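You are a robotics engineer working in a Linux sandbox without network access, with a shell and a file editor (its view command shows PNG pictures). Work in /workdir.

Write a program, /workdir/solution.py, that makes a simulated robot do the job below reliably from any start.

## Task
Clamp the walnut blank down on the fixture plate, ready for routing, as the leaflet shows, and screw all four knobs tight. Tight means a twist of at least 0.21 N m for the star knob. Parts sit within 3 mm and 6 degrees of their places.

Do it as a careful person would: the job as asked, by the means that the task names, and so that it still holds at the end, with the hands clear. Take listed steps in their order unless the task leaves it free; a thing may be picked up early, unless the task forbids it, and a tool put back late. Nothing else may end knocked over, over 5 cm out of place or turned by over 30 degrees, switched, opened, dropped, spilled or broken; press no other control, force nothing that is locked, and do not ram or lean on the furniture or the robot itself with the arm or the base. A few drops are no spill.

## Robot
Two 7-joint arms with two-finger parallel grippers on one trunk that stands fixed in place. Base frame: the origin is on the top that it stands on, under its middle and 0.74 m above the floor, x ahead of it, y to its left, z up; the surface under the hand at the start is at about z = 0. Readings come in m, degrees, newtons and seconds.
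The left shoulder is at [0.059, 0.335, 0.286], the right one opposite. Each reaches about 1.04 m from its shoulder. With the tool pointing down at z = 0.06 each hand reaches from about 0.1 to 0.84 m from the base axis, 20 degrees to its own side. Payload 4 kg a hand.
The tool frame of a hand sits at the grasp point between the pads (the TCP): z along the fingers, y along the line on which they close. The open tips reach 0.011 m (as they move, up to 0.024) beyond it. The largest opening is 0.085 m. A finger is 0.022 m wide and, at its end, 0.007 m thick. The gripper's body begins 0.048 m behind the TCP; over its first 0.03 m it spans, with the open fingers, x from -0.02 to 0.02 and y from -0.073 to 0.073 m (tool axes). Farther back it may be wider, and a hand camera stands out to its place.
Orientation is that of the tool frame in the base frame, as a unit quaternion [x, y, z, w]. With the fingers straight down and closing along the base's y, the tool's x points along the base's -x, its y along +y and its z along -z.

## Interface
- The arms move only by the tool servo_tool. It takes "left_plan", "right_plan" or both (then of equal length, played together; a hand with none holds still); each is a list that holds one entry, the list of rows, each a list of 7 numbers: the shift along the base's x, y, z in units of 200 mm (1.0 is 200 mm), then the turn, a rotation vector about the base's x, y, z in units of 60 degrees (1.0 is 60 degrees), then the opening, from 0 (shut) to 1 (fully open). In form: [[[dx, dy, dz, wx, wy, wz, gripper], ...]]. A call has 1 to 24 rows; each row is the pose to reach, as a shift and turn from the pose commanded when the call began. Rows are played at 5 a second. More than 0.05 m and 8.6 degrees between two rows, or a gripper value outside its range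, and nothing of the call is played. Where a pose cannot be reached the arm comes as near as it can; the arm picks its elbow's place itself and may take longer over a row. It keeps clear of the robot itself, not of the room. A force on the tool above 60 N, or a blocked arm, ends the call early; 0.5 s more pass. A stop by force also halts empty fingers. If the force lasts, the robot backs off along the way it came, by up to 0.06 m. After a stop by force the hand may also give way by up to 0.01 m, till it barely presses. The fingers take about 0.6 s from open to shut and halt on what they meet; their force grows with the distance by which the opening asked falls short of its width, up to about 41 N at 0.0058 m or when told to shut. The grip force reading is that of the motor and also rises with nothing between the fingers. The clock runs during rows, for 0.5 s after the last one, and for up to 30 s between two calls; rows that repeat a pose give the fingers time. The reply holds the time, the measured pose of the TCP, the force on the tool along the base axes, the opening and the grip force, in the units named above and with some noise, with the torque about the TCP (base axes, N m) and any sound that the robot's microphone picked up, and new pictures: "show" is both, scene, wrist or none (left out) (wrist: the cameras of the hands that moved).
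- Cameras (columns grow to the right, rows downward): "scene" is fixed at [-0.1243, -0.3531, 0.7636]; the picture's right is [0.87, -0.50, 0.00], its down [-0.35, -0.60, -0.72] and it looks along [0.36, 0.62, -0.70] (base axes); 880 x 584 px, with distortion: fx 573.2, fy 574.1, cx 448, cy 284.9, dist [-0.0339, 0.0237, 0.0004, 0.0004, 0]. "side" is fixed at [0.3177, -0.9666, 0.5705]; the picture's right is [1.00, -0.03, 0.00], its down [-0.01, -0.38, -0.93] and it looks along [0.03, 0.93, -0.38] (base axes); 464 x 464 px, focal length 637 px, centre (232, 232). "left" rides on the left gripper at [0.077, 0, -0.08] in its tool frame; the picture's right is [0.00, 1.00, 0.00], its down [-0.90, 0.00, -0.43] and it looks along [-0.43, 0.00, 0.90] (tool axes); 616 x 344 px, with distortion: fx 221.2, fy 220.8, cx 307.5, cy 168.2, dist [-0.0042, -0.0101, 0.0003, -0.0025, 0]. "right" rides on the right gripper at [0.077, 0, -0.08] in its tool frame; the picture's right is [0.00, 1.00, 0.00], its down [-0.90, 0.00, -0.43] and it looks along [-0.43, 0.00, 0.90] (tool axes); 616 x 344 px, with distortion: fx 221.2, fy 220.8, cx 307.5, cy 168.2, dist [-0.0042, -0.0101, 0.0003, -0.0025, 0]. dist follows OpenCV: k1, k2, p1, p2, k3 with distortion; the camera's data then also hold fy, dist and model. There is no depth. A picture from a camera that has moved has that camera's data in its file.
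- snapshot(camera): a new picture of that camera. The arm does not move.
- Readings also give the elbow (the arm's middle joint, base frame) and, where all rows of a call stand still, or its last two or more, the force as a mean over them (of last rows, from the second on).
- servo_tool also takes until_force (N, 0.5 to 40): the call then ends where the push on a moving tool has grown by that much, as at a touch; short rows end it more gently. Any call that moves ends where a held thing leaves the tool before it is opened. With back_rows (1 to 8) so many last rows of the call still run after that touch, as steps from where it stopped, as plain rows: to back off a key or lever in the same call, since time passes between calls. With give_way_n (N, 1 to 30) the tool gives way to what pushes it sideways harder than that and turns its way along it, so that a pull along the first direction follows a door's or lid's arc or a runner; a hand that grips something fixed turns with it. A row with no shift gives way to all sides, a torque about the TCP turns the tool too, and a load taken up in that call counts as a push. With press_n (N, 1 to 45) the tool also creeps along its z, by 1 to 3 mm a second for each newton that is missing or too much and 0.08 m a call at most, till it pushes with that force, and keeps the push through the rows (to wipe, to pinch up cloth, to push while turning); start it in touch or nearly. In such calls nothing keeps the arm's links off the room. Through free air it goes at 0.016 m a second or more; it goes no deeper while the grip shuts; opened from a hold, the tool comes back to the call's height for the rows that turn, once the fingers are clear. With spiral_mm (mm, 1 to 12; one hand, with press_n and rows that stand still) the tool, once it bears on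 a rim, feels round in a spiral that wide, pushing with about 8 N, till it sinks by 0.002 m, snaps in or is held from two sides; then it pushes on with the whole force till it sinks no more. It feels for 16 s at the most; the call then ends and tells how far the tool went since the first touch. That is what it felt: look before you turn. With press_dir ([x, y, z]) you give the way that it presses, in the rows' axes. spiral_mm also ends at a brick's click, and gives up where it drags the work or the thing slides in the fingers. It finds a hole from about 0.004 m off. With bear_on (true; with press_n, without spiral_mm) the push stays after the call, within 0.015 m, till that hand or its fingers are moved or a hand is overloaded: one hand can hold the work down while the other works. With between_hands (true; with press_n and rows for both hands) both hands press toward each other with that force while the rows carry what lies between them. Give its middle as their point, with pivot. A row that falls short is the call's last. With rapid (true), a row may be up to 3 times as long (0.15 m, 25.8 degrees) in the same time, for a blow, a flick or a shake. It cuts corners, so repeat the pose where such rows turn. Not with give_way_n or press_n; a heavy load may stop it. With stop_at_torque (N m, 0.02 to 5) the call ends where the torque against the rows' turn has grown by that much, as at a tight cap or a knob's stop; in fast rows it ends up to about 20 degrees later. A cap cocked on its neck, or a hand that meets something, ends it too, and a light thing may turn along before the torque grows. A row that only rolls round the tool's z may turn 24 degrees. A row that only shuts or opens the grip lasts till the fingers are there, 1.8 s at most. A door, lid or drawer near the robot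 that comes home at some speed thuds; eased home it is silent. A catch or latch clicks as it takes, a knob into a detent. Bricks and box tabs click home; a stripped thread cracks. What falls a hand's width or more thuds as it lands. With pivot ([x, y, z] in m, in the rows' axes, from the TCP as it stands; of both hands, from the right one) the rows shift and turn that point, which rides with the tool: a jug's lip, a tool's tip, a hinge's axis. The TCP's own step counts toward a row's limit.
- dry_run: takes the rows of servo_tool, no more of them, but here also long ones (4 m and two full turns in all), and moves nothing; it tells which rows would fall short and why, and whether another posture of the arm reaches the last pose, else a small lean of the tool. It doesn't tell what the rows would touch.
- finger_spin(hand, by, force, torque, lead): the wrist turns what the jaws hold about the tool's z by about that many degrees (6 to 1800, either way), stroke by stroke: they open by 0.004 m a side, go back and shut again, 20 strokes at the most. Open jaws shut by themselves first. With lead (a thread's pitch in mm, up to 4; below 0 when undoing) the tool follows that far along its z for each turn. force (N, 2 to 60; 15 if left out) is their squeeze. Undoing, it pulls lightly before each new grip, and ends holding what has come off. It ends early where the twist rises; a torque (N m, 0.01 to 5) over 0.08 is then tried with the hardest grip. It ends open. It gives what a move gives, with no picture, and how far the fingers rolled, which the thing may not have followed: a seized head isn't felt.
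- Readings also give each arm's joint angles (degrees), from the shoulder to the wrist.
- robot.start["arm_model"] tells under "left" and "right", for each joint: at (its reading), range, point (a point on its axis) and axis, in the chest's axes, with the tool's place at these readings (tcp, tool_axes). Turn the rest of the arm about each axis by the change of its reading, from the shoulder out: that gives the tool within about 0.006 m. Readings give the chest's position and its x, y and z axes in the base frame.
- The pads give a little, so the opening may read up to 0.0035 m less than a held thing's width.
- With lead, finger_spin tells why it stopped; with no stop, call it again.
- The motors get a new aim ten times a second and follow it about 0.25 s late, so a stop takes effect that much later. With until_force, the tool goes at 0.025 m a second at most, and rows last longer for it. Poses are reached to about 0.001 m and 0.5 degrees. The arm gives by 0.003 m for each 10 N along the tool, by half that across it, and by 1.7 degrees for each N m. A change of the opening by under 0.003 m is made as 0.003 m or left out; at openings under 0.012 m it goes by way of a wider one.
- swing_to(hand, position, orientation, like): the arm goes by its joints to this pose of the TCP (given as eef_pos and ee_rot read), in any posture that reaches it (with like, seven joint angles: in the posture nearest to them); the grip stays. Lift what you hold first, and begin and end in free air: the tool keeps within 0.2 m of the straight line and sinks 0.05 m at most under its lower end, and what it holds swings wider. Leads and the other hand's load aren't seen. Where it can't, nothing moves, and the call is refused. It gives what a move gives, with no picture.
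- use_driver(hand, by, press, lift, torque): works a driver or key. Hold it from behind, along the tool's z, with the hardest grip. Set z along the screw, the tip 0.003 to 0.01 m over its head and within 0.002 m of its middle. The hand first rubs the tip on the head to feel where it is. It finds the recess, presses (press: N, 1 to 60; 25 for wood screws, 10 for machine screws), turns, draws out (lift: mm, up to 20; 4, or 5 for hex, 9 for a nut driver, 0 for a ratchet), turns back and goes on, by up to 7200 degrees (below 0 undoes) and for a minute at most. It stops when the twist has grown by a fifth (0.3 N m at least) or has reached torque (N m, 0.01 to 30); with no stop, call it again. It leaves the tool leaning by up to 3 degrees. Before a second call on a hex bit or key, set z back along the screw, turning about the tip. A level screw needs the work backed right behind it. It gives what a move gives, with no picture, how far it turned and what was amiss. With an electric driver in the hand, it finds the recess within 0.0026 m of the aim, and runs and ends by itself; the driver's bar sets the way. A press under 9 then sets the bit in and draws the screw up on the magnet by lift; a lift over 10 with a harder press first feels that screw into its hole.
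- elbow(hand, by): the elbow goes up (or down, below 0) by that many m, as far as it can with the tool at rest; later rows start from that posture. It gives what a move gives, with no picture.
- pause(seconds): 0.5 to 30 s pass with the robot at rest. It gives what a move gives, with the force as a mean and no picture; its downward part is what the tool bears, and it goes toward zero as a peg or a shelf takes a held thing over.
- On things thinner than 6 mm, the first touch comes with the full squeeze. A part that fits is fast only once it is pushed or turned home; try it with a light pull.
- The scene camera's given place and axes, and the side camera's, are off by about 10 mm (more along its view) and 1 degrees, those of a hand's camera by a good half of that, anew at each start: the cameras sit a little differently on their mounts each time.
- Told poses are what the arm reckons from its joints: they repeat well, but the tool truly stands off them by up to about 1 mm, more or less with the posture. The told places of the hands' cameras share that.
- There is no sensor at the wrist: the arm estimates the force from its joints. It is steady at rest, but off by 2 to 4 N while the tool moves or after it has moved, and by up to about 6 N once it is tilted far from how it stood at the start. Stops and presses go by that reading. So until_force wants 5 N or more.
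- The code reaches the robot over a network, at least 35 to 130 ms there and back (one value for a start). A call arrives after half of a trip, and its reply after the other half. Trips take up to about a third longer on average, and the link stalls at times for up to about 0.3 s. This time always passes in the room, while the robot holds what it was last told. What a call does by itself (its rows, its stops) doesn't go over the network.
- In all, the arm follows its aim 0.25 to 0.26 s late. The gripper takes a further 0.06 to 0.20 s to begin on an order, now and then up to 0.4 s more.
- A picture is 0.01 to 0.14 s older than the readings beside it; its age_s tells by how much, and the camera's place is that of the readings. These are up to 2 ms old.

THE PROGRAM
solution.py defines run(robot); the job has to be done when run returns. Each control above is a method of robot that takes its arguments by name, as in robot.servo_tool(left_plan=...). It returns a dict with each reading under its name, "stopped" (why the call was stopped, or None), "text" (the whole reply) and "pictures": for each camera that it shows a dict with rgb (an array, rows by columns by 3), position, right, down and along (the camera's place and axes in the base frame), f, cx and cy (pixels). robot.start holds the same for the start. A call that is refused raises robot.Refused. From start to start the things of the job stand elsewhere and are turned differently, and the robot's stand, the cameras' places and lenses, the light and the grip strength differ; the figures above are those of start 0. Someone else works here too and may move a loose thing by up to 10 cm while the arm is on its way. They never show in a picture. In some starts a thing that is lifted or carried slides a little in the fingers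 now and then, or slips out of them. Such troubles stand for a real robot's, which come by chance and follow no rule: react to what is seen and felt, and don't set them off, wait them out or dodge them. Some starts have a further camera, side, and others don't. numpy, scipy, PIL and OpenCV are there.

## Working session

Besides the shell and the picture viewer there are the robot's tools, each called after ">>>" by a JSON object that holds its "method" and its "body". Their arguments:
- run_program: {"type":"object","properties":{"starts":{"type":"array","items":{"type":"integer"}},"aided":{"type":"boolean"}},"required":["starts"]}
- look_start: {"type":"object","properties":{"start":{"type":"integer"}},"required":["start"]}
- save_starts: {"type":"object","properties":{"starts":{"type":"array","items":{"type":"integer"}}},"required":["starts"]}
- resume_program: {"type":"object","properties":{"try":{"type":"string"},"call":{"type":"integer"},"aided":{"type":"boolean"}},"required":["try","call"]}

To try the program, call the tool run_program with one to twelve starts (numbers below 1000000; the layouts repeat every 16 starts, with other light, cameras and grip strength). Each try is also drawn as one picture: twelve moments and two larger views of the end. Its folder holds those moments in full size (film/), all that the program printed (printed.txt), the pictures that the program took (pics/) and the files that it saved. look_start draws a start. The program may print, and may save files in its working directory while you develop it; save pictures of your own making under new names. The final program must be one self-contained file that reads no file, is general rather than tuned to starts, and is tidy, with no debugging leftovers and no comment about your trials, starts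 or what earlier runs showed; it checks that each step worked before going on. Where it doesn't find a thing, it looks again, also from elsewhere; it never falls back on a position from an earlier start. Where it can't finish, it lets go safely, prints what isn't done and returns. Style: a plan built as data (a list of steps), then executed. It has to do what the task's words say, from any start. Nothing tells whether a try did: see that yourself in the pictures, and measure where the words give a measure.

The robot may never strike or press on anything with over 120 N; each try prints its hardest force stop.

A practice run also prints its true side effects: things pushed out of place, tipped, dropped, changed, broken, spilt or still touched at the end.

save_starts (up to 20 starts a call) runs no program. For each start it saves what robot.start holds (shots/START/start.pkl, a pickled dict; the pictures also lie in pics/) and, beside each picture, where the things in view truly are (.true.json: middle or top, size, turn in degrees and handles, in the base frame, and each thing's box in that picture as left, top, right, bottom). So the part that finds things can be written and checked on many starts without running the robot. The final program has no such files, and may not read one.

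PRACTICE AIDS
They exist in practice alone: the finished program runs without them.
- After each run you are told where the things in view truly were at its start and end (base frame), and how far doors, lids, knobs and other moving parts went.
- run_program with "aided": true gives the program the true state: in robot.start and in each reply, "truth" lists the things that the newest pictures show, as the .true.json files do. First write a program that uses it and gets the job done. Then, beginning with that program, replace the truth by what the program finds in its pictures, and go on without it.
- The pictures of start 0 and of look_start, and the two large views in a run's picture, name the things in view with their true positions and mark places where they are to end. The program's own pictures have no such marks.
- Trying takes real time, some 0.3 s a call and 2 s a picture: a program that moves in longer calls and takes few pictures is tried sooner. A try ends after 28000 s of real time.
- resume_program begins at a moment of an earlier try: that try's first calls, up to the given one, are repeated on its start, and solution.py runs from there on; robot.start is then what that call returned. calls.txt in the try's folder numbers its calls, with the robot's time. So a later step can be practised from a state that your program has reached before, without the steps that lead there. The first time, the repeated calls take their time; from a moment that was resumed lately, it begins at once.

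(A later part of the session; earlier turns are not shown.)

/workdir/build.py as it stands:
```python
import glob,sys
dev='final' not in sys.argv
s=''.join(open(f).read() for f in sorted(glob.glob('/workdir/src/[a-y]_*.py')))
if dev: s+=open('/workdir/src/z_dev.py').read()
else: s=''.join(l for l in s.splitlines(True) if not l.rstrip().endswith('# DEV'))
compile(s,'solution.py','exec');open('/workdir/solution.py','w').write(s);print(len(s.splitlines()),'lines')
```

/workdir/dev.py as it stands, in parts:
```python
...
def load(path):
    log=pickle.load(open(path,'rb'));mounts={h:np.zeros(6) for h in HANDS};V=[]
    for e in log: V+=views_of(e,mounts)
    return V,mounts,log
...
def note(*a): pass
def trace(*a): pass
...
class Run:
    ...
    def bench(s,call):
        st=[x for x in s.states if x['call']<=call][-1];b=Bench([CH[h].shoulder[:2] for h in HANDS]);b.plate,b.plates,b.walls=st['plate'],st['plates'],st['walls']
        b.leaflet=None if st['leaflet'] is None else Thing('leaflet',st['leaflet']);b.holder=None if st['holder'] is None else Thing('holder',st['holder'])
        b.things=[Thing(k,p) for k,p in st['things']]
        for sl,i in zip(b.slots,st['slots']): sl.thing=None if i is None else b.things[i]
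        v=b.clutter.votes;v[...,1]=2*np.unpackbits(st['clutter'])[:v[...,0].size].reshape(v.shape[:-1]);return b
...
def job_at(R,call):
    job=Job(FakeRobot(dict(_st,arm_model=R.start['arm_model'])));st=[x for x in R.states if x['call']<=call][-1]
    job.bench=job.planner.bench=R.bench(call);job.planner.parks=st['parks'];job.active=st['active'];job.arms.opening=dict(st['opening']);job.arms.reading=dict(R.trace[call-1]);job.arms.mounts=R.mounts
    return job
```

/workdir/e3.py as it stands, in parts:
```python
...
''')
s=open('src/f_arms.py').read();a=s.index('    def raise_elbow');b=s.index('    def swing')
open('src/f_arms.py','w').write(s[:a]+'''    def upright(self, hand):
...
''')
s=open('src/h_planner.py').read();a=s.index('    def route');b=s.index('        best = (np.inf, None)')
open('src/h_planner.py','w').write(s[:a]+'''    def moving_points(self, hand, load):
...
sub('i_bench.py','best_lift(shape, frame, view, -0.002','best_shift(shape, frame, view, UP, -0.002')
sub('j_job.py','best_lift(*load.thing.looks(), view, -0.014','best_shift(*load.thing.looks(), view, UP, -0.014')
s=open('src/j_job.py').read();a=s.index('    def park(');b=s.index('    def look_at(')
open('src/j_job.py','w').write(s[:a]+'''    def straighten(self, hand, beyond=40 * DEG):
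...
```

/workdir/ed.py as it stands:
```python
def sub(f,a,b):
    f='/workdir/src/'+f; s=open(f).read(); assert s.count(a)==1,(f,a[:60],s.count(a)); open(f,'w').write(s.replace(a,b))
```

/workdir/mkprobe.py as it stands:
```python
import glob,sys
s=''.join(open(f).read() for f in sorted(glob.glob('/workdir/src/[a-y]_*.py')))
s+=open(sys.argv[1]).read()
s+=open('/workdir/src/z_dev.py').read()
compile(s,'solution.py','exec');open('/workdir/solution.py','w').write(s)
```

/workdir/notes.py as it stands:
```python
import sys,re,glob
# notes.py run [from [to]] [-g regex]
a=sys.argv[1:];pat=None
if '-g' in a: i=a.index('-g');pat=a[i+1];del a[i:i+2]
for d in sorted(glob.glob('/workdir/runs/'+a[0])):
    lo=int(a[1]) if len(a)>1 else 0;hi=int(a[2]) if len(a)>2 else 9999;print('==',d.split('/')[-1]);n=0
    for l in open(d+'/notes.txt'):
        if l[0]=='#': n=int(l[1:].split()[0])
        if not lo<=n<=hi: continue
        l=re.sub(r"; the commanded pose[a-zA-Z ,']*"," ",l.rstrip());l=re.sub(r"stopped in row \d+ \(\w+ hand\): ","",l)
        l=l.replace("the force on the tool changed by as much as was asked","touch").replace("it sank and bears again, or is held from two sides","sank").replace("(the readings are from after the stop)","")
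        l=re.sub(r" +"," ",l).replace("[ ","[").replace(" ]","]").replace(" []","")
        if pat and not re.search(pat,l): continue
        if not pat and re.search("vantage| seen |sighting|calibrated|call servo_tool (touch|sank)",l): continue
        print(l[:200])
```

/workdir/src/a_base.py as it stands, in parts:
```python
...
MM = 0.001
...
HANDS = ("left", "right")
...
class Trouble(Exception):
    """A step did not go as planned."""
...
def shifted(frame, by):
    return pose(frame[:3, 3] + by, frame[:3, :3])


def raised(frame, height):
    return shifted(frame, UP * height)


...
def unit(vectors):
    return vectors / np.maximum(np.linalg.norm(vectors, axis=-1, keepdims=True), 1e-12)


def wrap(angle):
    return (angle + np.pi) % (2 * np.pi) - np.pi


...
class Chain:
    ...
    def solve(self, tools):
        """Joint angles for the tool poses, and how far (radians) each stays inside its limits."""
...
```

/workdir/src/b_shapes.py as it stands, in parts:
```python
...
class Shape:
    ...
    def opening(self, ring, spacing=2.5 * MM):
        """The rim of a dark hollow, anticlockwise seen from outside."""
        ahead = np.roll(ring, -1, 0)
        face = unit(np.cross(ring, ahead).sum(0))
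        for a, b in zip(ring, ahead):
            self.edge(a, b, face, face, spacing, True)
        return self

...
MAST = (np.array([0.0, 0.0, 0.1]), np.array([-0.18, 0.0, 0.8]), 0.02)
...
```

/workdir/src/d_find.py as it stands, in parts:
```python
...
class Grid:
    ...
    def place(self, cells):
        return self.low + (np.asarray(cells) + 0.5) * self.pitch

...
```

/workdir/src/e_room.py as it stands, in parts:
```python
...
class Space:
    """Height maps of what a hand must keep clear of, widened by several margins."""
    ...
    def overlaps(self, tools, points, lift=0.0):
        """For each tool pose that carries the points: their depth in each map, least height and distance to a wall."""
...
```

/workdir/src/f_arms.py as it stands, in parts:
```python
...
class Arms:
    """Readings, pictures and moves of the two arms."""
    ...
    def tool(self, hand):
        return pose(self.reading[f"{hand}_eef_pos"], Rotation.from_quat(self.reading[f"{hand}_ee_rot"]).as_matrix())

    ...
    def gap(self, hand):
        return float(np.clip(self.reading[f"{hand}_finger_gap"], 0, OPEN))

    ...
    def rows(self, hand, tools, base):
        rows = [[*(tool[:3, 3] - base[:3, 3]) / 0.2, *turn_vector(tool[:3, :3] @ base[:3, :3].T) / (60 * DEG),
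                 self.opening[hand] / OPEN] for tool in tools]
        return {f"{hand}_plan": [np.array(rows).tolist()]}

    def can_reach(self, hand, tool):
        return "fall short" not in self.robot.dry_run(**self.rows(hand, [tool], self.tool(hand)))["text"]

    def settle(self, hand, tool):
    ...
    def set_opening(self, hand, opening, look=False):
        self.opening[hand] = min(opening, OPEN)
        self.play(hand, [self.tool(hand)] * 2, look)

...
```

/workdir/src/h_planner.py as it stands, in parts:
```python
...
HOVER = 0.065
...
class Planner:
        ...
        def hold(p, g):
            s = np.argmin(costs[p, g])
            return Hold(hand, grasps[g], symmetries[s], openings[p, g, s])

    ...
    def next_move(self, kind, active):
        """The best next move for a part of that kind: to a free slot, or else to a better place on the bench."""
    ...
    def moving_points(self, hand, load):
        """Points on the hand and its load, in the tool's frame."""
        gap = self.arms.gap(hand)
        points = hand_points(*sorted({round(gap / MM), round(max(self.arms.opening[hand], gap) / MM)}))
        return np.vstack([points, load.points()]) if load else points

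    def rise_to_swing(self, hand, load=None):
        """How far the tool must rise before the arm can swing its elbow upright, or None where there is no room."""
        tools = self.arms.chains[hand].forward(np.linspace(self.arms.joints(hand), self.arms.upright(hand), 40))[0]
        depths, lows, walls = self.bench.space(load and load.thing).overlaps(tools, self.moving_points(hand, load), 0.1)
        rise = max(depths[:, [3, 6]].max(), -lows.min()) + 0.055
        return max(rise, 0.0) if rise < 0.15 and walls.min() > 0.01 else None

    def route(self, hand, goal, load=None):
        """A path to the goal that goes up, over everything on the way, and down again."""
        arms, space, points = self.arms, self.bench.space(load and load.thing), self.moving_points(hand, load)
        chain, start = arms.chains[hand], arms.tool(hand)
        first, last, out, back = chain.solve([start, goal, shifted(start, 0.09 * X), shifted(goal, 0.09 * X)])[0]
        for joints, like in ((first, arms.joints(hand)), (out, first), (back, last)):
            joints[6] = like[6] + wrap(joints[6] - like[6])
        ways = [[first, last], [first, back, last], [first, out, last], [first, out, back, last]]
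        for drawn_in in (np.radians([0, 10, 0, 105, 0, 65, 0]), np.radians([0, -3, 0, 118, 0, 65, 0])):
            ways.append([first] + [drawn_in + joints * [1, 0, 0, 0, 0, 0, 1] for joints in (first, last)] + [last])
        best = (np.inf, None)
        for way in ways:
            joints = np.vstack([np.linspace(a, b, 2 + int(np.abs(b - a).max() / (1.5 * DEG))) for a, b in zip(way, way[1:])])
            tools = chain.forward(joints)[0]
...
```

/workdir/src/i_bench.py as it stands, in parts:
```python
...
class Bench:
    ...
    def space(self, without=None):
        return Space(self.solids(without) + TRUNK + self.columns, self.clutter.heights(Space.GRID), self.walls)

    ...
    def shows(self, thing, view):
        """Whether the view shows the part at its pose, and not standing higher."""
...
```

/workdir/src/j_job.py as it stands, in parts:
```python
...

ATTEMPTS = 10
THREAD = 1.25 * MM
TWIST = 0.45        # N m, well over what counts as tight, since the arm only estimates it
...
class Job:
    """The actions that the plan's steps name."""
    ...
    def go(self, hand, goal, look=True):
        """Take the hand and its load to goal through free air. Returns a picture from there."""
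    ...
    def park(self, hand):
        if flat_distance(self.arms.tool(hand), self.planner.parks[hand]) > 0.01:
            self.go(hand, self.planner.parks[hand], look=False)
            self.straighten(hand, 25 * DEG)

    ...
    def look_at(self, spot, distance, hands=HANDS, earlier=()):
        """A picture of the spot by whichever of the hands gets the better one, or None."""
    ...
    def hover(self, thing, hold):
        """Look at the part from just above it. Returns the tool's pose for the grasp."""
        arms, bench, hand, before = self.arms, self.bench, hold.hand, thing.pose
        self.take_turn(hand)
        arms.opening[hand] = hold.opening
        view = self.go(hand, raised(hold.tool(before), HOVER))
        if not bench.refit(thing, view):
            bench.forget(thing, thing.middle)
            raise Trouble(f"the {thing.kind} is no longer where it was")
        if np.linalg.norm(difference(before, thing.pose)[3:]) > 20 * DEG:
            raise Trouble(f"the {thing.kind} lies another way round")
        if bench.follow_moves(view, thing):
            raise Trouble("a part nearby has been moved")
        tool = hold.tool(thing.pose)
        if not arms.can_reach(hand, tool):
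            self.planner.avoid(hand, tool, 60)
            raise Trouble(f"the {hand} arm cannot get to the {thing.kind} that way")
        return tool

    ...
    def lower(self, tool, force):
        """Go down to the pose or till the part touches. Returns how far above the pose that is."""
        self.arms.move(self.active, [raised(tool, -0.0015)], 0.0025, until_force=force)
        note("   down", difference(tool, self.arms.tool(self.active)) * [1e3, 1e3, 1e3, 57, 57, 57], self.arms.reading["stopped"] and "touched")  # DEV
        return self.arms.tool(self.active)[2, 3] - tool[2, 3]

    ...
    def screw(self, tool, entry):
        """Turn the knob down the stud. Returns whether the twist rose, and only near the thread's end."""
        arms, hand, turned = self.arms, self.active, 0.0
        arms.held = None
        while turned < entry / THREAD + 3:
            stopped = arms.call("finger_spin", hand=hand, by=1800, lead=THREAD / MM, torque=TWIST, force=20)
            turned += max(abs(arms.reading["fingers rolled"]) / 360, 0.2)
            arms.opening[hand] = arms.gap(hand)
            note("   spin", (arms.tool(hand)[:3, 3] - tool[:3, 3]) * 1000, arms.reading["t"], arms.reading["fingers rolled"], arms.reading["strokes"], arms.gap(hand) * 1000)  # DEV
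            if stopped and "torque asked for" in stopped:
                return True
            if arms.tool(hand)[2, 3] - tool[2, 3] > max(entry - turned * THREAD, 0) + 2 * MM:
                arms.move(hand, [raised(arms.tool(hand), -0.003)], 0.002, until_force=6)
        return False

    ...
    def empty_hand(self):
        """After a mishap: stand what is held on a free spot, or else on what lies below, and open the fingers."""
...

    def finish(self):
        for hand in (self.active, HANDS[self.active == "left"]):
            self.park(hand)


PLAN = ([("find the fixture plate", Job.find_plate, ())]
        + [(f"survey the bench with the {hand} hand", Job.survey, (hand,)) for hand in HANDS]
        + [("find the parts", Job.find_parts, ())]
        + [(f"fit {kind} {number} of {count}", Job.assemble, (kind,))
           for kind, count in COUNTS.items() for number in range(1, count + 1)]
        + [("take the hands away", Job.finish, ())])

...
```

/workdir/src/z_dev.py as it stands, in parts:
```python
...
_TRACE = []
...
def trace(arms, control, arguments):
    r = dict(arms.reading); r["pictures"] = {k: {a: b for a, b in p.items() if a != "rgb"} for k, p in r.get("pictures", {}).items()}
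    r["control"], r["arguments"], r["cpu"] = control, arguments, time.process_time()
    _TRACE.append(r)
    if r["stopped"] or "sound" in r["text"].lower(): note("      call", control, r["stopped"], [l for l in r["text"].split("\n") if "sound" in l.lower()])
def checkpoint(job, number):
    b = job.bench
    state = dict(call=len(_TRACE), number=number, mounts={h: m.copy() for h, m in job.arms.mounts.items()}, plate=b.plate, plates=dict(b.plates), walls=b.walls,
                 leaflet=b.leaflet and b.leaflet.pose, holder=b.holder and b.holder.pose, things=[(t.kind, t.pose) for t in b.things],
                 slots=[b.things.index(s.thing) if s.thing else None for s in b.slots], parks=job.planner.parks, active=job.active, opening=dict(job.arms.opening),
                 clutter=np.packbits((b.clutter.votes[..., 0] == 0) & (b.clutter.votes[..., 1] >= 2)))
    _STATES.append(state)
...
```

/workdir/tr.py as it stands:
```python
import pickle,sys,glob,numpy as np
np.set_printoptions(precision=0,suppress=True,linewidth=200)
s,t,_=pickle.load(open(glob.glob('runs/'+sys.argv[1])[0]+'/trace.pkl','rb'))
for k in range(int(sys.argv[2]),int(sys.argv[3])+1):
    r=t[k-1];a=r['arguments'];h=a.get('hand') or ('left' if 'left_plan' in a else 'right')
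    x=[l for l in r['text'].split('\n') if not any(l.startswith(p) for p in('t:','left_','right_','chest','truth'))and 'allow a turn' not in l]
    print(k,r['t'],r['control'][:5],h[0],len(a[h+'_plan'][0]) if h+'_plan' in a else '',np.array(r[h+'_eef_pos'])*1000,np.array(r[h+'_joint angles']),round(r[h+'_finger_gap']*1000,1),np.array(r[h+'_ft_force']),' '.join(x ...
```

```bash
cd /workdir && cat > t22.py <<'E'
from dev import *
for name,call,hand in (('016_start110',152,'right'),('016_start107',152,'left')):
    R=Run(name);job=job_at(R,call);pl=job.planner;t0=time.time()
    m=pl.next_move('strap',job.active);T=m.take.tool(m.thing.pose);h=m.take.hand;job.arms.opening[h]=m.take.opening
    sp=job.bench.space();pts=pl.moving_points(h,None)
    print(T[:3,3],sp.overlaps(np.array([T,raised(T,HOVER)]),pts)[0])
    ov=Space.overlaps
    def spy(s,tools,points,lift=0.0):
        r=ov(s,tools,points,lift);bad=np.flatnonzero(r[0][:,1]>0.2);print(len(tools),bad[[0,-1]] if len(bad) else None,tools[bad[:1],:3,3]);return r
    Space.overlaps=spy
    try: pl.route(h,raised(T,HOVER))
    except Trouble as e: print(e)
    Space.overlaps=ov
E
python3 t22.py
```

```text
[0.18 0.36 0.03] [[ 0.53  0.54  0.54  0.54  0.57 -1.02 -1.02]
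 [ 0.47  0.47  0.47  0.48  0.5  -1.08 -1.08]]
99 [98 98] [[0.18 0.36 0.1 ]]
102 [101 101] [[0.18 0.36 0.1 ]]
101 [100 100] [[0.18 0.36 0.1 ]]
104 [103 103] [[0.18 0.36 0.1 ]]
142 [139 141] [[0.18 0.34 0.1 ]]
150 [146 149] [[0.18 0.33 0.1 ]]
the right arm has no clear way
[ 0.07 -0.22  0.03] [[-0.07 -0.07  0.01  0.55  0.56 -1.   -1.  ]
 [-0.14 -0.14 -0.06  0.48  0.49 -1.07 -1.07]]
105 [101 103] [[ 0.11 -0.21  0.1 ]]
107 [101 105] [[ 0.13 -0.22  0.11]]
107 [102 105] [[ 0.12 -0.21  0.1 ]]
108 [102 106] [[ 0.13 -0.22  0.11]]
143 [110 122] [[ 0.01 -0.02  0.15]]
149 [108 131] [[0.03 0.07 0.16]]
the left arm has no clear way
```

```bash
cd /workdir && cat > e4.py <<'E'
from ed import sub
sub('h_planner.py','''        first, last, out, back = chain.solve([start, goal, shifted(start, 0.09 * X), shifted(goal, 0.09 * X)])[0]
''','''        first, last, out, back = chain.solve([start, goal, self.stood_off(start), self.stood_off(goal)])[0]
''')
sub('h_planner.py','''    def rise_to_swing(''','''    def stood_off(self, tool):
        """The pose a little farther from the nearest of the robot's columns."""
        feet = [MAST[0]] + [chain.shoulder for chain in self.arms.chains.values()]
        away = min(((tool[:3, 3] - foot) * [1, 1, 0] for foot in feet), key=np.linalg.norm)
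        return shifted(tool, 0.08 * unit(away))

    def rise_to_swing(''')
sub('j_job.py','''        arms.opening[hand] = hold.opening
        view = self.go(''','''        if arms.gap(hand) > hold.opening + 3 * MM:
            arms.set_opening(hand, hold.opening)
        arms.opening[hand] = hold.opening
        view = self.go(''')
sub('j_job.py','ATTEMPTS = 10','ATTEMPTS = 12')
E
python3 e4.py; cat > t22.py <<'E'
from dev import *
for name,call,hand in (('016_start110',152,'right'),('016_start107',152,'left')):
    R=Run(name);job=job_at(R,call);pl=job.planner;t0=time.time()
    for k in range(3):
        m=pl.next_move('strap',job.active);T=m.take.tool(m.thing.pose);h=m.take.hand;job.arms.opening[h]=job.arms.reading[h+'_finger_gap']=m.take.opening
        try: t1=time.time();p=pl.route(h,raised(T,HOVER));print(h,m.cost,len(p),t1-t0,time.time()-t1);break
        except Trouble as e: print(e)
E
python3 t22.py; python3 notes.py '016*' -g ' shows ' | awk '{print $3,$4,$5,$6}' | sort | awk '{printf "%s%s/%s/%s ", ($1!=p?"\n"$1": ":""),$2,$3,$4; p=$1}'; echo;  python3 notes.py '016*' -g 'spin|spiral|neighbour'
```

```text
right 32.927878835210706 100 13.311261653900146 0.31686902046203613
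left 21.658263634948142 121 0.37821388244628906 0.2076261043548584
// // // // 
blank: 0.58/0.9/0.0 0.62/0.89/0.0 0.75/0.9/0.0 0.78/0.68/0.0 
block: 0.74/0.82/0.0 0.75/0.82/0.0 0.75/0.82/0.0 0.75/0.82/0.0 0.76/0.82/0.0 0.77/0.82/0.0 0.78/0.82/-0.5 0.79/0.82/0.0 0.79/0.82/0.0 0.8/0.82/0.0 0.82/0.82/0.0 0.82/0.82/0.0 0.83/0.82/0.0 0.83/0.82/0.0 0.83/0.82/0.0 0.85/0.82/0.0 
knob: 0.73/0.98/0.0 0.77/1.0/0.0 0.79/0.96/-0.5 
pin: 0.47/1.0/0.0 0.5/1.0/0.0 0.55/1.0/0.0 0.55/1.0/0.5 0.56/1.0/0.0 0.56/1.0/0.5 0.59/1.0/-0.5 0.6/1.0/-0.5 
strap: 0.68/0.86/-1.0 0.8/0.84/0.0 0.82/0.93/0.0 0.86/0.86/0.0 0.89/0.84/-0.5 0.89/0.86/0.0 0.89/0.93/0.0 0.89/0.93/0.5 0.9/0.93/0.0 0.9/0.93/0.0 0.9/0.93/0.0 0.92/0.86/-0.5 0.92/0.93/0.0 0.93/0.85/-0.5 
== 016_start104
#37 spiral [-0.5 -0.56 -2.03 -0.01 0.07 0.22] None
#49 spiral [0.61 -1.7 -2.47 -0.85 -0.23 0.41] sank 
#129 neighbour gone strap [206.23 -180.09 4.83] None
== 016_start107
#94 spiral [-1.21 -1.32 -0.34 -0.86 1.05 0.47] sank 
#176 spin [1.15 -0.46 2.] 502.7 930.0 6 44.4
#177 spin [0.15 -0.36 0.3] 561.8 720.0 5 44.4
#178 call finger_spin the twist at the wrist rose to the torque asked for
#178 spin [0.25 -0.66 0.5] 586.6 94.0 3 44.4
== 016_start110
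#188 spin [0.4 0.16 3.06] 544.0 930.0 6 44.8
#189 spin [0.3 -0.44 1.66] 603.7 720.0 5 44.8
#190 call finger_spin the twist at the wrist rose to the torque asked for
#190 spin [0.5 -0.04 1.66] 628.3 95.0 3 44.8
== 016_start99
#116 spiral [-0.96 0.49 2.34 0.43 -0.94 0.22] sank 
#191 spin [0.47 -0.1 1.9] 544.1 930.0 6 44.6
#192 call finger_spin the twist at the wrist rose to the torque asked for
#192 spin [0.67 0.1 -0.6] 621.8 785.0 7 44.9
```

```bash
cd /workdir && cat p_torque.py; python3 notes.py '014*' | tail -32 | cut -c1-190; python3 tr.py 016_start107 176 180 700
```

```text
def run(robot):
    arms = Arms.__new__(Arms); arms.robot, arms.reading, arms.opening = robot, robot.start, {"left": 0.045, "right": 0.05}
    hand = "left"
    def row(deg, grip, n=3, **k):
        arms.call("servo_tool", left_plan=[[[0, 0, 0, 0, 0, -deg / 60, grip]] * n], **k)
        r = arms.reading; T = arms.tool(hand)
        return "%.1f/%.2f%s" % (-np.degrees(np.arctan2(T[1, 0], T[0, 0])) - y0, r["left_wrist_torque"][2], " " + r["stopped"] if r["stopped"] else "") + "".join(" " + l for l in r["text"].split("\n") if "sound" in l.lower() or "crack" in l.lower())
    T = arms.tool(hand); y0 = -np.degrees(np.arctan2(T[1, 0], T[0, 0]))
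    print("open", *[row(d, 0.53) for d in (0, 2, 2, 2, -2, -2, -2, -2, 2)])
    print("shut", row(0, 0), row(0, 0), arms.gap(hand))
    print("on", *[row(1, 0) for _ in range(14)])
    print("back", *[row(-1, 0) for _ in range(4)])
    print("on", *[row(3, 0) for _ in range(24)], arms.gap(hand))
    print("open", row(0, 0.53), row(0, 0.53))
    print(robot.dry_run(left_plan=[[[0, 0, 0.5, 0, 0, 0, 0.5], [-1.5, 0, 0.5, 0, 0, 0, 0.5], [-1.5, 0, -0.1, 0, 0, 0, 0.5]]]))
    print(robot.dry_run(left_plan=[[[0, 0, 0.5, 0, 0, 0, 0.5], [-0.5, 0, 0.5, 0, 0, 0, 0.5]]]))
== 014_start1
176 502.7 finge l  [369.  14.  92.] [  9.  51. -61. 103.  51.  60. 164.] 44.4 [ 2. -0. -1.] fingers rolled: 930.0 strokes: 6
177 561.8 finge l  [368.  15.  90.] [  8.  52. -63. 103.  53.  61. 163.] 44.4 [ 1. -0.  0.] fingers rolled: 720.0 strokes: 5
178 586.6 finge l  [368.  14.  90.] [ 27.  38. -28. 104.  24.  45.  47.] 44.4 [ 0. -0.  1.] fingers rolled: 94.0 strokes: 3 stopped: the twist at the wrist rose to the torque asked for
179 587.5 servo l 2 [368.  14.  90.] [ 27.  38. -28. 104.  24.  45.  47.] 44.4 [ 0. -0.  1.] 
180 589.1 servo l 5 [368.  15. 146.] [ 25.  32. -31. 100.  20.  53.  50.] 44.4 [1. 0. 1.] Traceback (most recent call last):
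  File "/workdir/notes.py", line 7, in <module>
    for l in open(d+'/notes.txt'):
             ~~~~^^^^^^^^^^^^^^^^
FileNotFoundError: [Errno 2] No such file or directory: '/workdir/runs/014_start1/notes.txt'
```

```bash
cd /workdir && cat runs/014_start1/printed.txt | cut -c1-700 | head -8
```

```text
open 0.0/-0.21 2.0/0.00 3.8/-0.16 6.0/0.01 4.0/-0.07 2.2/0.06 -0.1/-0.01 -2.0/-0.06 -0.2/-0.06
shut -0.2/0.02 -0.1/-0.06 0.03
on 0.4/0.11 1.5/0.34 2.2/0.05 3.3/0.45 4.3/0.03 5.3/-0.08 6.3/0.19 7.4/0.62 8.3/0.54 9.2/-0.19 10.1/0.37 11.0/0.49 12.1/0.14 -347.0/0.46
back -347.3/-0.17 12.1/0.04 11.1/-0.22 10.6/-0.43
on 12.2/0.52 -344.8/0.58 -342.0/0.68 -339.2/0.62 -336.0/0.83 -333.3/0.32 -330.3/0.67 -327.6/0.82 -324.6/0.50 -321.2/0.66 -318.5/0.54 -315.1/0.53 -312.1/0.83 -309.1/0.57 -306.1/0.30 -302.8/0.42 -299.8/0.27 -296.9/0.30 -293.5/0.39 -290.8/0.27 -287.5/0.12 -284.3/-0.05 -281.4/0.05 -278.1/0.01 0.0316
open -278.0/-0.05 -278.0/-0.06
{'stopped': None, 'text': "left hand would fall short: row 3 (row 3: the arm would meet the robot's body; short by 0.035 m and 0.0 degrees; no clear posture reaches the last pose from here)", 'left hand would fall short': "row 3 (row 3: the arm would meet the robot's body; short by 0.035 m and 0.0 degrees; no clear posture reaches the last pose from here)", 'pictures': {}}
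{'stopped': None, 'text': 'every row is in reach', 'every row is in reach': '', 'pictures': {}}
```

```bash
cd /workdir && cat > p_torque.py <<'E'

def run(robot):
    arms = Arms.__new__(Arms); arms.robot, arms.reading, arms.opening = robot, robot.start, {"left": 0.045, "right": 0.05}
    hand = "left"
    def knob():
        T = arms.tool(hand)
        return min((t for t in arms.reading["truth"] if t["name"] == "star knob"), key=lambda t: np.linalg.norm(np.array(t["centre"]) - T[:3, 3]))
    def row(deg, grip, n=2, show="none"):
        arms.call("servo_tool", left_plan=[[[0, 0, 0, 0, 0, -deg / 60, grip]] * n], show=show)
        r = arms.reading; T = arms.tool(hand)
        return "%.0f/%.2f/%s" % (np.degrees(wrap(-np.arctan2(T[1, 0], T[0, 0]) - y0)), r["left_wrist_torque"][2], knob()["yaw"]) + "".join(" " + l for l in r["text"].split("\n") if "sound" in l.lower() or "crack" in l.lower())
    T = arms.tool(hand); y0 = -np.arctan2(T[1, 0], T[0, 0])
    print("open", row(0, 0.53, show="wrist"), knob())
    print("shut", row(0, 0), row(0, 0), arms.gap(hand))
    print("on", *[row(1, 0) for _ in range(45)], arms.gap(hand))
    print("open", row(0, 0.53), row(0, 0.53), "shut", row(0, 0), arms.gap(hand))
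    print("back", *[row(-2, 0) for _ in range(45)], arms.gap(hand))
E
python3 mkprobe.py p_torque.py; python3 - <<'E'
import pickle
s,t,_=pickle.load(open('/workdir/runs/016_start107/trace.pkl','rb'))
for k in range(173,180): print(k+1,[(x['centre'],x['yaw']) for x in t[k]['truth'] if x['name']=='star knob' and x['centre'][2]>0.05])
E
```

```text
174 [([0.369, 0.014, 0.081], -15.0)]
175 [([0.368, 0.015, 0.074], -15.0)]
176 [([0.368, 0.015, 0.071], 135.0)]
177 [([0.368, 0.015, 0.069], 135.0)]
178 [([0.368, 0.015, 0.068], 35.0)]
179 [([0.368, 0.015, 0.068], 35.0)]
180 [([0.368, 0.015, 0.068], 35.0)]
```

>>> {"method": "resume_program", "body": {"try": "016_start107", "call": 179, "aided": true}}

```text
start 107: the program ran to its end; ended at 520 s after 96 calls; force stops 0; side effects: fx knob0 is still touched; picture: runs/017_start107/film.png
truly, at the start (base frame, m): locating pin middle [0.21, 0.286, 0.029], turned -90.0 degrees; locating pin middle [0.21, 0.234, 0.029], turned -90.0 degrees; walnut blank middle [0.321, 0.155, 0.01], turned 7.0 degrees; heel block middle [0.209, 0.335, 0.017], turned -17.0 degrees; strap clamp middle [0.086, 0.084, 0.006], turned 33.0 degrees; heel block middle [0.334, 0.245, 0.017], turned -7.0 degrees; strap clamp middle [0.267, -0.238, 0.006], turned -167.0 degrees; heel block middle [0.092, 0.206, 0.017], turned 18.0 degrees; strap clamp middle [0.096, -0.228, 0.006], turned -104.0 degrees; heel block middle [0.304, 0.383, 0.017], turned -99.0 degrees; strap clamp middle [0.389, -0.347, 0.006], turned 133.0 degrees; star knob middle [0.162, -0.15, 0.014], turned -33.0 degrees; star knob middle [0.223, -0.333, 0.014], turned 150.0 degrees; star knob middle [0.144, -0.39, 0.014], turned 94.0 degrees; star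 knob middle [0.645, -0.253, 0.014], turned 159.0 degrees; fixture leaflet middle [0.547, 0.032, 0.133], turned -89.0 degrees
truly, at the end (base frame, m): locating pin middle [0.32, -0.114, 0.035], turned -113.0 degrees; locating pin middle [0.32, 0.054, 0.035], turned -112.0 degrees; walnut blank middle [0.321, -0.03, 0.034], turned 90.0 degrees; heel block middle [0.4, -0.075, 0.034], turned 89.0 degrees; strap clamp middle [0.374, -0.075, 0.049], turned -90.0 degrees; heel block middle [0.4, 0.015, 0.034], turned 90.0 degrees; strap clamp middle [0.374, 0.015, 0.049], turned -90.0 degrees; heel block middle [0.24, 0.015, 0.034], turned 90.0 degrees; strap clamp middle [0.266, 0.015, 0.049], turned 90.0 degrees; heel block middle [0.24, -0.075, 0.034], turned -90.0 degrees; strap clamp middle [0.267, -0.075, 0.049], turned 90.0 degrees; star knob middle [0.162, -0.149, 0.014], turned 11.0 degrees; star knob middle [0.223, -0.333, 0.014], turned 150.0 degrees; star knob middle [0.144, -0.39, 0.014], turned 94.0 degrees; star knob middle [0.645, -0.253, 0.014], turned 159.0 degrees; pale stave middle [0.213, -0.595, 0.067], turned -180.0 degrees
open 0/0.08/-33.0 {'name': 'star knob', 'centre': [0.162, -0.15, 0.014], 'size': [0.03, 0.034, 0.027], 'yaw': -33.0, 'tilt': 0, 'foot_top_z': [0.0, 0.027]}
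shut 0/0.08/-33.0 0/0.08/-33.0 0.0296
on 1/0.05/-34.0 2/0.01/-35.0 3/0.06/-36.0 4/0.05/-37.0 5/0.08/-38.0 6/0.12/-39.0 7/0.11/-40.0 8/0.10/-41.0 9/0.11/-42.0 10/0.08/-43.0 11/0.09/-44.0 12/0.08/-45.0 13/0.12/-46.0 14/0.11/-47.0 15/0.12/-48.0 16/0.11/-49.0 17/0.12/-50.0 18/0.10/-51.0 19/0.11/-52.0 20/0.07/-53.0 21/0.07/-54.0 22/0.13/-55.0 23/0.06/-56.0 24/0.07/-57.0 25/0.06/-58.0 26/0.03/-59.0 27/0.03/-60.0 28/0.00/-61.0 29/-0.01/-62.0 30/0.02/-63.0 31/0.00/-64.0 32/-0.01/-65.0 33/-0.01/-66.0 34/-0.01/-67.0 35/0.00/-68.0 36/0.03/-69.0 37/0.02/-70.0 38/-0.02/-71.0 39/0.04/-72.0 40/0.04/-73.0 41/0.03/-74.0 42/0.05/-75.0 43/0.06/-76.0 44/0.08/-77.0 45/0.12/-78.0 0.0296
open 45/0.11/-78.0 45/0.11/-78.0 shut 45/0.10/-78.0 0.0296
back 43/0.08/-76.0 41/0.12/-74.0 39/0.10/-72.0 37/0.08/-70.0 35/0.03/-68.0 33/0.00/-66.0 31/0.00/-64.0 29/-0.02/-62.0 27/-0.03/-60.0 25/-0.05/-58.0 23/-0.02/-56.0 21/-0.04/-54.0 19/-0.05/-52.0 17/-0.07/-50.0 15/-0.04/-48.0 13/0.01/-46.0 11/0.02/-45.0 9/0.03/-42.0 7/-0.03/-41.0 5/0.02/-38.0 3/0.03/-36.0 1/0.03/-34.0 -1/0.02/-33.0 -3/0.03/-31.0 -5/0.01/-28.0 -7/0.01/-26.0 -9/0.00/-24.0 -11/-0.02/-22.0 -13/-0.02/-20.0 -15/-0.03/-18.0 -17/-0.02/-16.0 -19/-0.05/-15.0 -21/-0.05/-13.0 -23/-0.04/-10.0 -25/-0.02/-9.0 -27/-0.03/-6.0 -29/-0.03/-4.0 -31/0.00/-3.0 -33/0.04/0.0 -35/0.09/2.0 -37/0.05/4.0 -39/0.05/6.0 -41/0.04/8.0 -43/0.05/10.0 -45/0.02/11.0 0.0296
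real 100 cpu 1 sim 520
```

```bash
cd /workdir && tail -22 runs/016_start107/calls.txt | cut -c1-110 | head -12; python3 - <<'E'
from ed import sub
sub('f_arms.py','''        return "fall short" not in self.robot.dry_run(**self.rows(hand, [tool], self.tool(hand)))["text"]
''','''        trace(self, "dry_run", self.rows(hand, [tool], self.tool(hand)))  # DEV
        return "fall short" not in self.robot.dry_run(**self.rows(hand, [tool], self.tool(hand)))["text"]
''')
sub('z_dev.py','''    _TRACE.append(r)
''','''    if control == "dry_run": r["pictures"], r["stopped"] = {}, None
    _TRACE.append(r)
''')
E
```

```text
172 408.5 s servo_tool
173 411.2 s servo_tool
174 412.4 s servo_tool
175 413.9 s servo_tool
176 423.6 s servo_tool
177 423.7 s dry_run
178 424.5 s servo_tool
179 427.4 s servo_tool
180 428.6 s servo_tool
181 429.7 s servo_tool
182 433.2 s servo_tool
183 434.4 s servo_tool
```

```bash
cd /workdir && grep -A1 finger_spin runs/016_start107/calls.txt | tail -3
```

```text
189 561.8 s finger_spin
190 586.6 s finger_spin
191 587.5 s servo_tool
```

>>> {"method": "resume_program", "body": {"try": "016_start107", "call": 191, "aided": true}}

```text
start 107: the program ran to its end; ended at 683 s after 96 calls; force stops 0; side effects: fx knob0 is still touched; picture: runs/018_start107/film.png
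truly, at the start (base frame, m): locating pin middle [0.21, 0.286, 0.029], turned -90.0 degrees; locating pin middle [0.21, 0.234, 0.029], turned -90.0 degrees; walnut blank middle [0.321, 0.155, 0.01], turned 7.0 degrees; heel block middle [0.209, 0.335, 0.017], turned -17.0 degrees; strap clamp middle [0.086, 0.084, 0.006], turned 33.0 degrees; heel block middle [0.334, 0.245, 0.017], turned -7.0 degrees; strap clamp middle [0.267, -0.238, 0.006], turned -167.0 degrees; heel block middle [0.092, 0.206, 0.017], turned 18.0 degrees; strap clamp middle [0.096, -0.228, 0.006], turned -104.0 degrees; heel block middle [0.304, 0.383, 0.017], turned -99.0 degrees; strap clamp middle [0.389, -0.347, 0.006], turned 133.0 degrees; star knob middle [0.162, -0.15, 0.014], turned -33.0 degrees; star knob middle [0.223, -0.333, 0.014], turned 150.0 degrees; star knob middle [0.144, -0.39, 0.014], turned 94.0 degrees; star knob middle [0.645, -0.253, 0.014], turned 159.0 degrees; fixture leaflet middle [0.547, 0.032, 0.133], turned -89.0 degrees
truly, at the end (base frame, m): locating pin middle [0.32, -0.114, 0.035], turned -113.0 degrees; locating pin middle [0.32, 0.054, 0.035], turned -112.0 degrees; walnut blank middle [0.321, -0.03, 0.034], turned 90.0 degrees; heel block middle [0.4, -0.075, 0.034], turned 89.0 degrees; strap clamp middle [0.374, -0.075, 0.049], turned -90.0 degrees; heel block middle [0.4, 0.015, 0.033], turned 90.0 degrees; strap clamp middle [0.374, 0.015, 0.049], turned -90.0 degrees; heel block middle [0.24, 0.015, 0.034], turned 90.0 degrees; strap clamp middle [0.266, 0.015, 0.049], turned 90.0 degrees; heel block middle [0.24, -0.075, 0.034], turned -90.0 degrees; strap clamp middle [0.267, -0.075, 0.049], turned 90.0 degrees; star knob middle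 [0.368, 0.015, 0.068], turned 80.0 degrees; star knob middle [0.223, -0.333, 0.014], turned 150.0 degrees; star knob middle [0.144, -0.39, 0.014], turned 94.0 degrees; star knob middle [0.645, -0.253, 0.014], turned 159.0 degrees; fixture leaflet middle [0.547, 0.032, 0.133], turned -89.0 degrees
open 0/-0.07/35.0 {'name': 'star knob', 'centre': [0.368, 0.015, 0.068], 'size': [0.03, 0.034, 0.027], 'yaw': 35.0, 'tilt': 0, 'foot_top_z': [0.055, 0.082]}
shut 0/-0.16/35.0 0/-0.30/35.0 0.0299
on 0/0.22/35.0 1/0.29/35.0 2/0.71/34.0 3/0.31/33.0 4/0.73/33.0 5/0.52/32.0 6/0.78/31.0 7/0.60/30.0 8/0.78/29.0 9/0.74/28.0 10/0.87/27.0 11/0.77/27.0 12/0.61/26.0 13/0.61/25.0 14/0.63/24.0 15/0.81/24.0 16/0.73/23.0 16/0.90/22.0 17/0.72/21.0 18/0.73/21.0 20/0.90/20.0 20/0.87/19.0 22/0.77/18.0 22/0.83/18.0 23/0.94/17.0 24/1.01/16.0 25/0.94/16.0 26/0.96/15.0 27/1.03/15.0 29/0.73/15.0 30/0.76/14.0 30/0.95/14.0 31/0.86/14.0 32/0.63/13.0 34/0.90/13.0 34/0.94/13.0 35/0.94/12.0 36/0.81/12.0 38/0.76/12.0 39/0.89/12.0 40/0.81/11.0 41/0.81/11.0 42/0.70/11.0 43/0.64/11.0 44/0.86/10.0 0.0337
open 45/0.10/10.0 45/0.10/10.0 shut 45/0.10/10.0 0.0337
back 43/0.07/10.0 41/-0.03/11.0 39/-0.02/11.0 37/0.01/11.0 35/0.07/11.0 33/0.17/11.0 30/0.24/11.0 28/0.36/11.0 27/0.22/11.0 26/-0.35/11.0 24/-0.67/11.0 22/-0.63/12.0 20/-0.61/14.0 18/-0.52/16.0 16/-0.68/18.0 14/-0.63/20.0 12/-0.80/22.0 10/-0.70/24.0 8/-0.21/26.0 6/-0.13/28.0 4/-0.13/30.0 2/-0.66/32.0 -1/-0.38/35.0 -2/0.05/37.0 -5/-0.50/39.0 -7/0.02/41.0 -9/0.07/43.0 -11/-0.12/45.0 -12/-0.14/47.0 -15/-0.41/49.0 -17/-0.19/51.0 -19/-0.40/53.0 -21/-0.39/56.0 -23/-0.12/58.0 -25/-0.22/60.0 -27/-0.08/62.0 -29/-0.24/64.0 -30/-0.17/65.0 -33/-0.15/68.0 -35/-0.21/70.0 -37/-0.01/72.0 -39/-0.10/74.0 -41/-0.13/76.0 -43/-0.08/78.0 -45/-0.04/80.0 0.0299
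real 266 cpu 1 sim 683
```

```bash
cd /workdir && cat > e5.py <<'E'
from ed import sub
sub('j_job.py','''        """Turn the knob down the stud. Returns whether the twist rose, and only near the thread's end."""
        arms, hand, turned = self.arms, self.active, 0.0
        arms.held = None
        while turned < entry / THREAD + 3:
            stopped = arms.call("finger_spin", hand=hand, by=1800, lead=THREAD / MM, torque=TWIST, force=20)
            turned += max(abs(arms.reading["fingers rolled"]) / 360, 0.2)
''','''        """Turn the knob down the stud. Returns whether it bore the twist twice running."""
        arms, hand, turned, bore = self.arms, self.active, 0.0, False
        arms.held = None
        while turned < entry / THREAD + 3:
            stopped = arms.call("finger_spin", hand=hand, by=1800, lead=THREAD / MM, torque=TWIST, force=20)
            rolled = abs(arms.reading["fingers rolled"]) / 360
            turned += max(rolled, 0.2)
''')
sub('j_job.py','''            if stopped and "torque asked for" in stopped:
                return True
            if arms.tool''','''            bore_before, bore = bore, "torque asked for" in (stopped or "")
            if bore and bore_before and rolled < 0.1:
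                return True
            if not bore and arms.tool''')
sub('j_job.py','''    def finish(self):
        for hand in (self.active, HANDS[self.active == "left"]):
            self.park(hand)
''','''    def inspect(self):
        """Make sure from above that every part is still in its place."""
        doubted, tools = [slot.thing for slot in self.bench.slots], []
        for distance in (0.22, 0.22, 0.26):
            view = self.look_at(raised(self.bench.plate, 0.05)[:3, 3], distance, earlier=tools) if doubted else None
            if view:
                tools.append(view.tool)
                doubted = [thing for thing in doubted if not self.bench.shows(thing, view)]
        if doubted:
            raise Trouble(f"a {doubted[0].kind} does not show in its place")

    def withdraw(self):
        """Let go of whatever is held and take both hands away from the work."""
        with contextlib.suppress(Trouble):
            self.empty_hand()
        for hand in (self.active, HANDS[self.active == "left"]):
            if hand in self.planner.parks:
                with contextlib.suppress(Trouble):
                    self.park(hand)
''')
s=open('src/j_job.py').read();a=s.index('        + [("take the hands away"')
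open('src/j_job.py','w').write(s[:a]+'''        + [("check the finished work", Job.inspect, ())])


def run(robot):
    job = Job(robot)
    for number, (words, action, arguments) in enumerate(PLAN):
        note("STEP", words, job.arms.reading["t"]); checkpoint(job, number)  # DEV
        try:
            action(job, *arguments)
        except Trouble as trouble:
            print(f"Stopped: {trouble}. Not done: {', '.join(step[0] for step in PLAN[number:])}.")
            break
    else:
        print("The blank is clamped and all four knobs are tight.")
    job.withdraw()
''')
E
python3 e5.py && python3 build.py
```

```text
2014 lines
```

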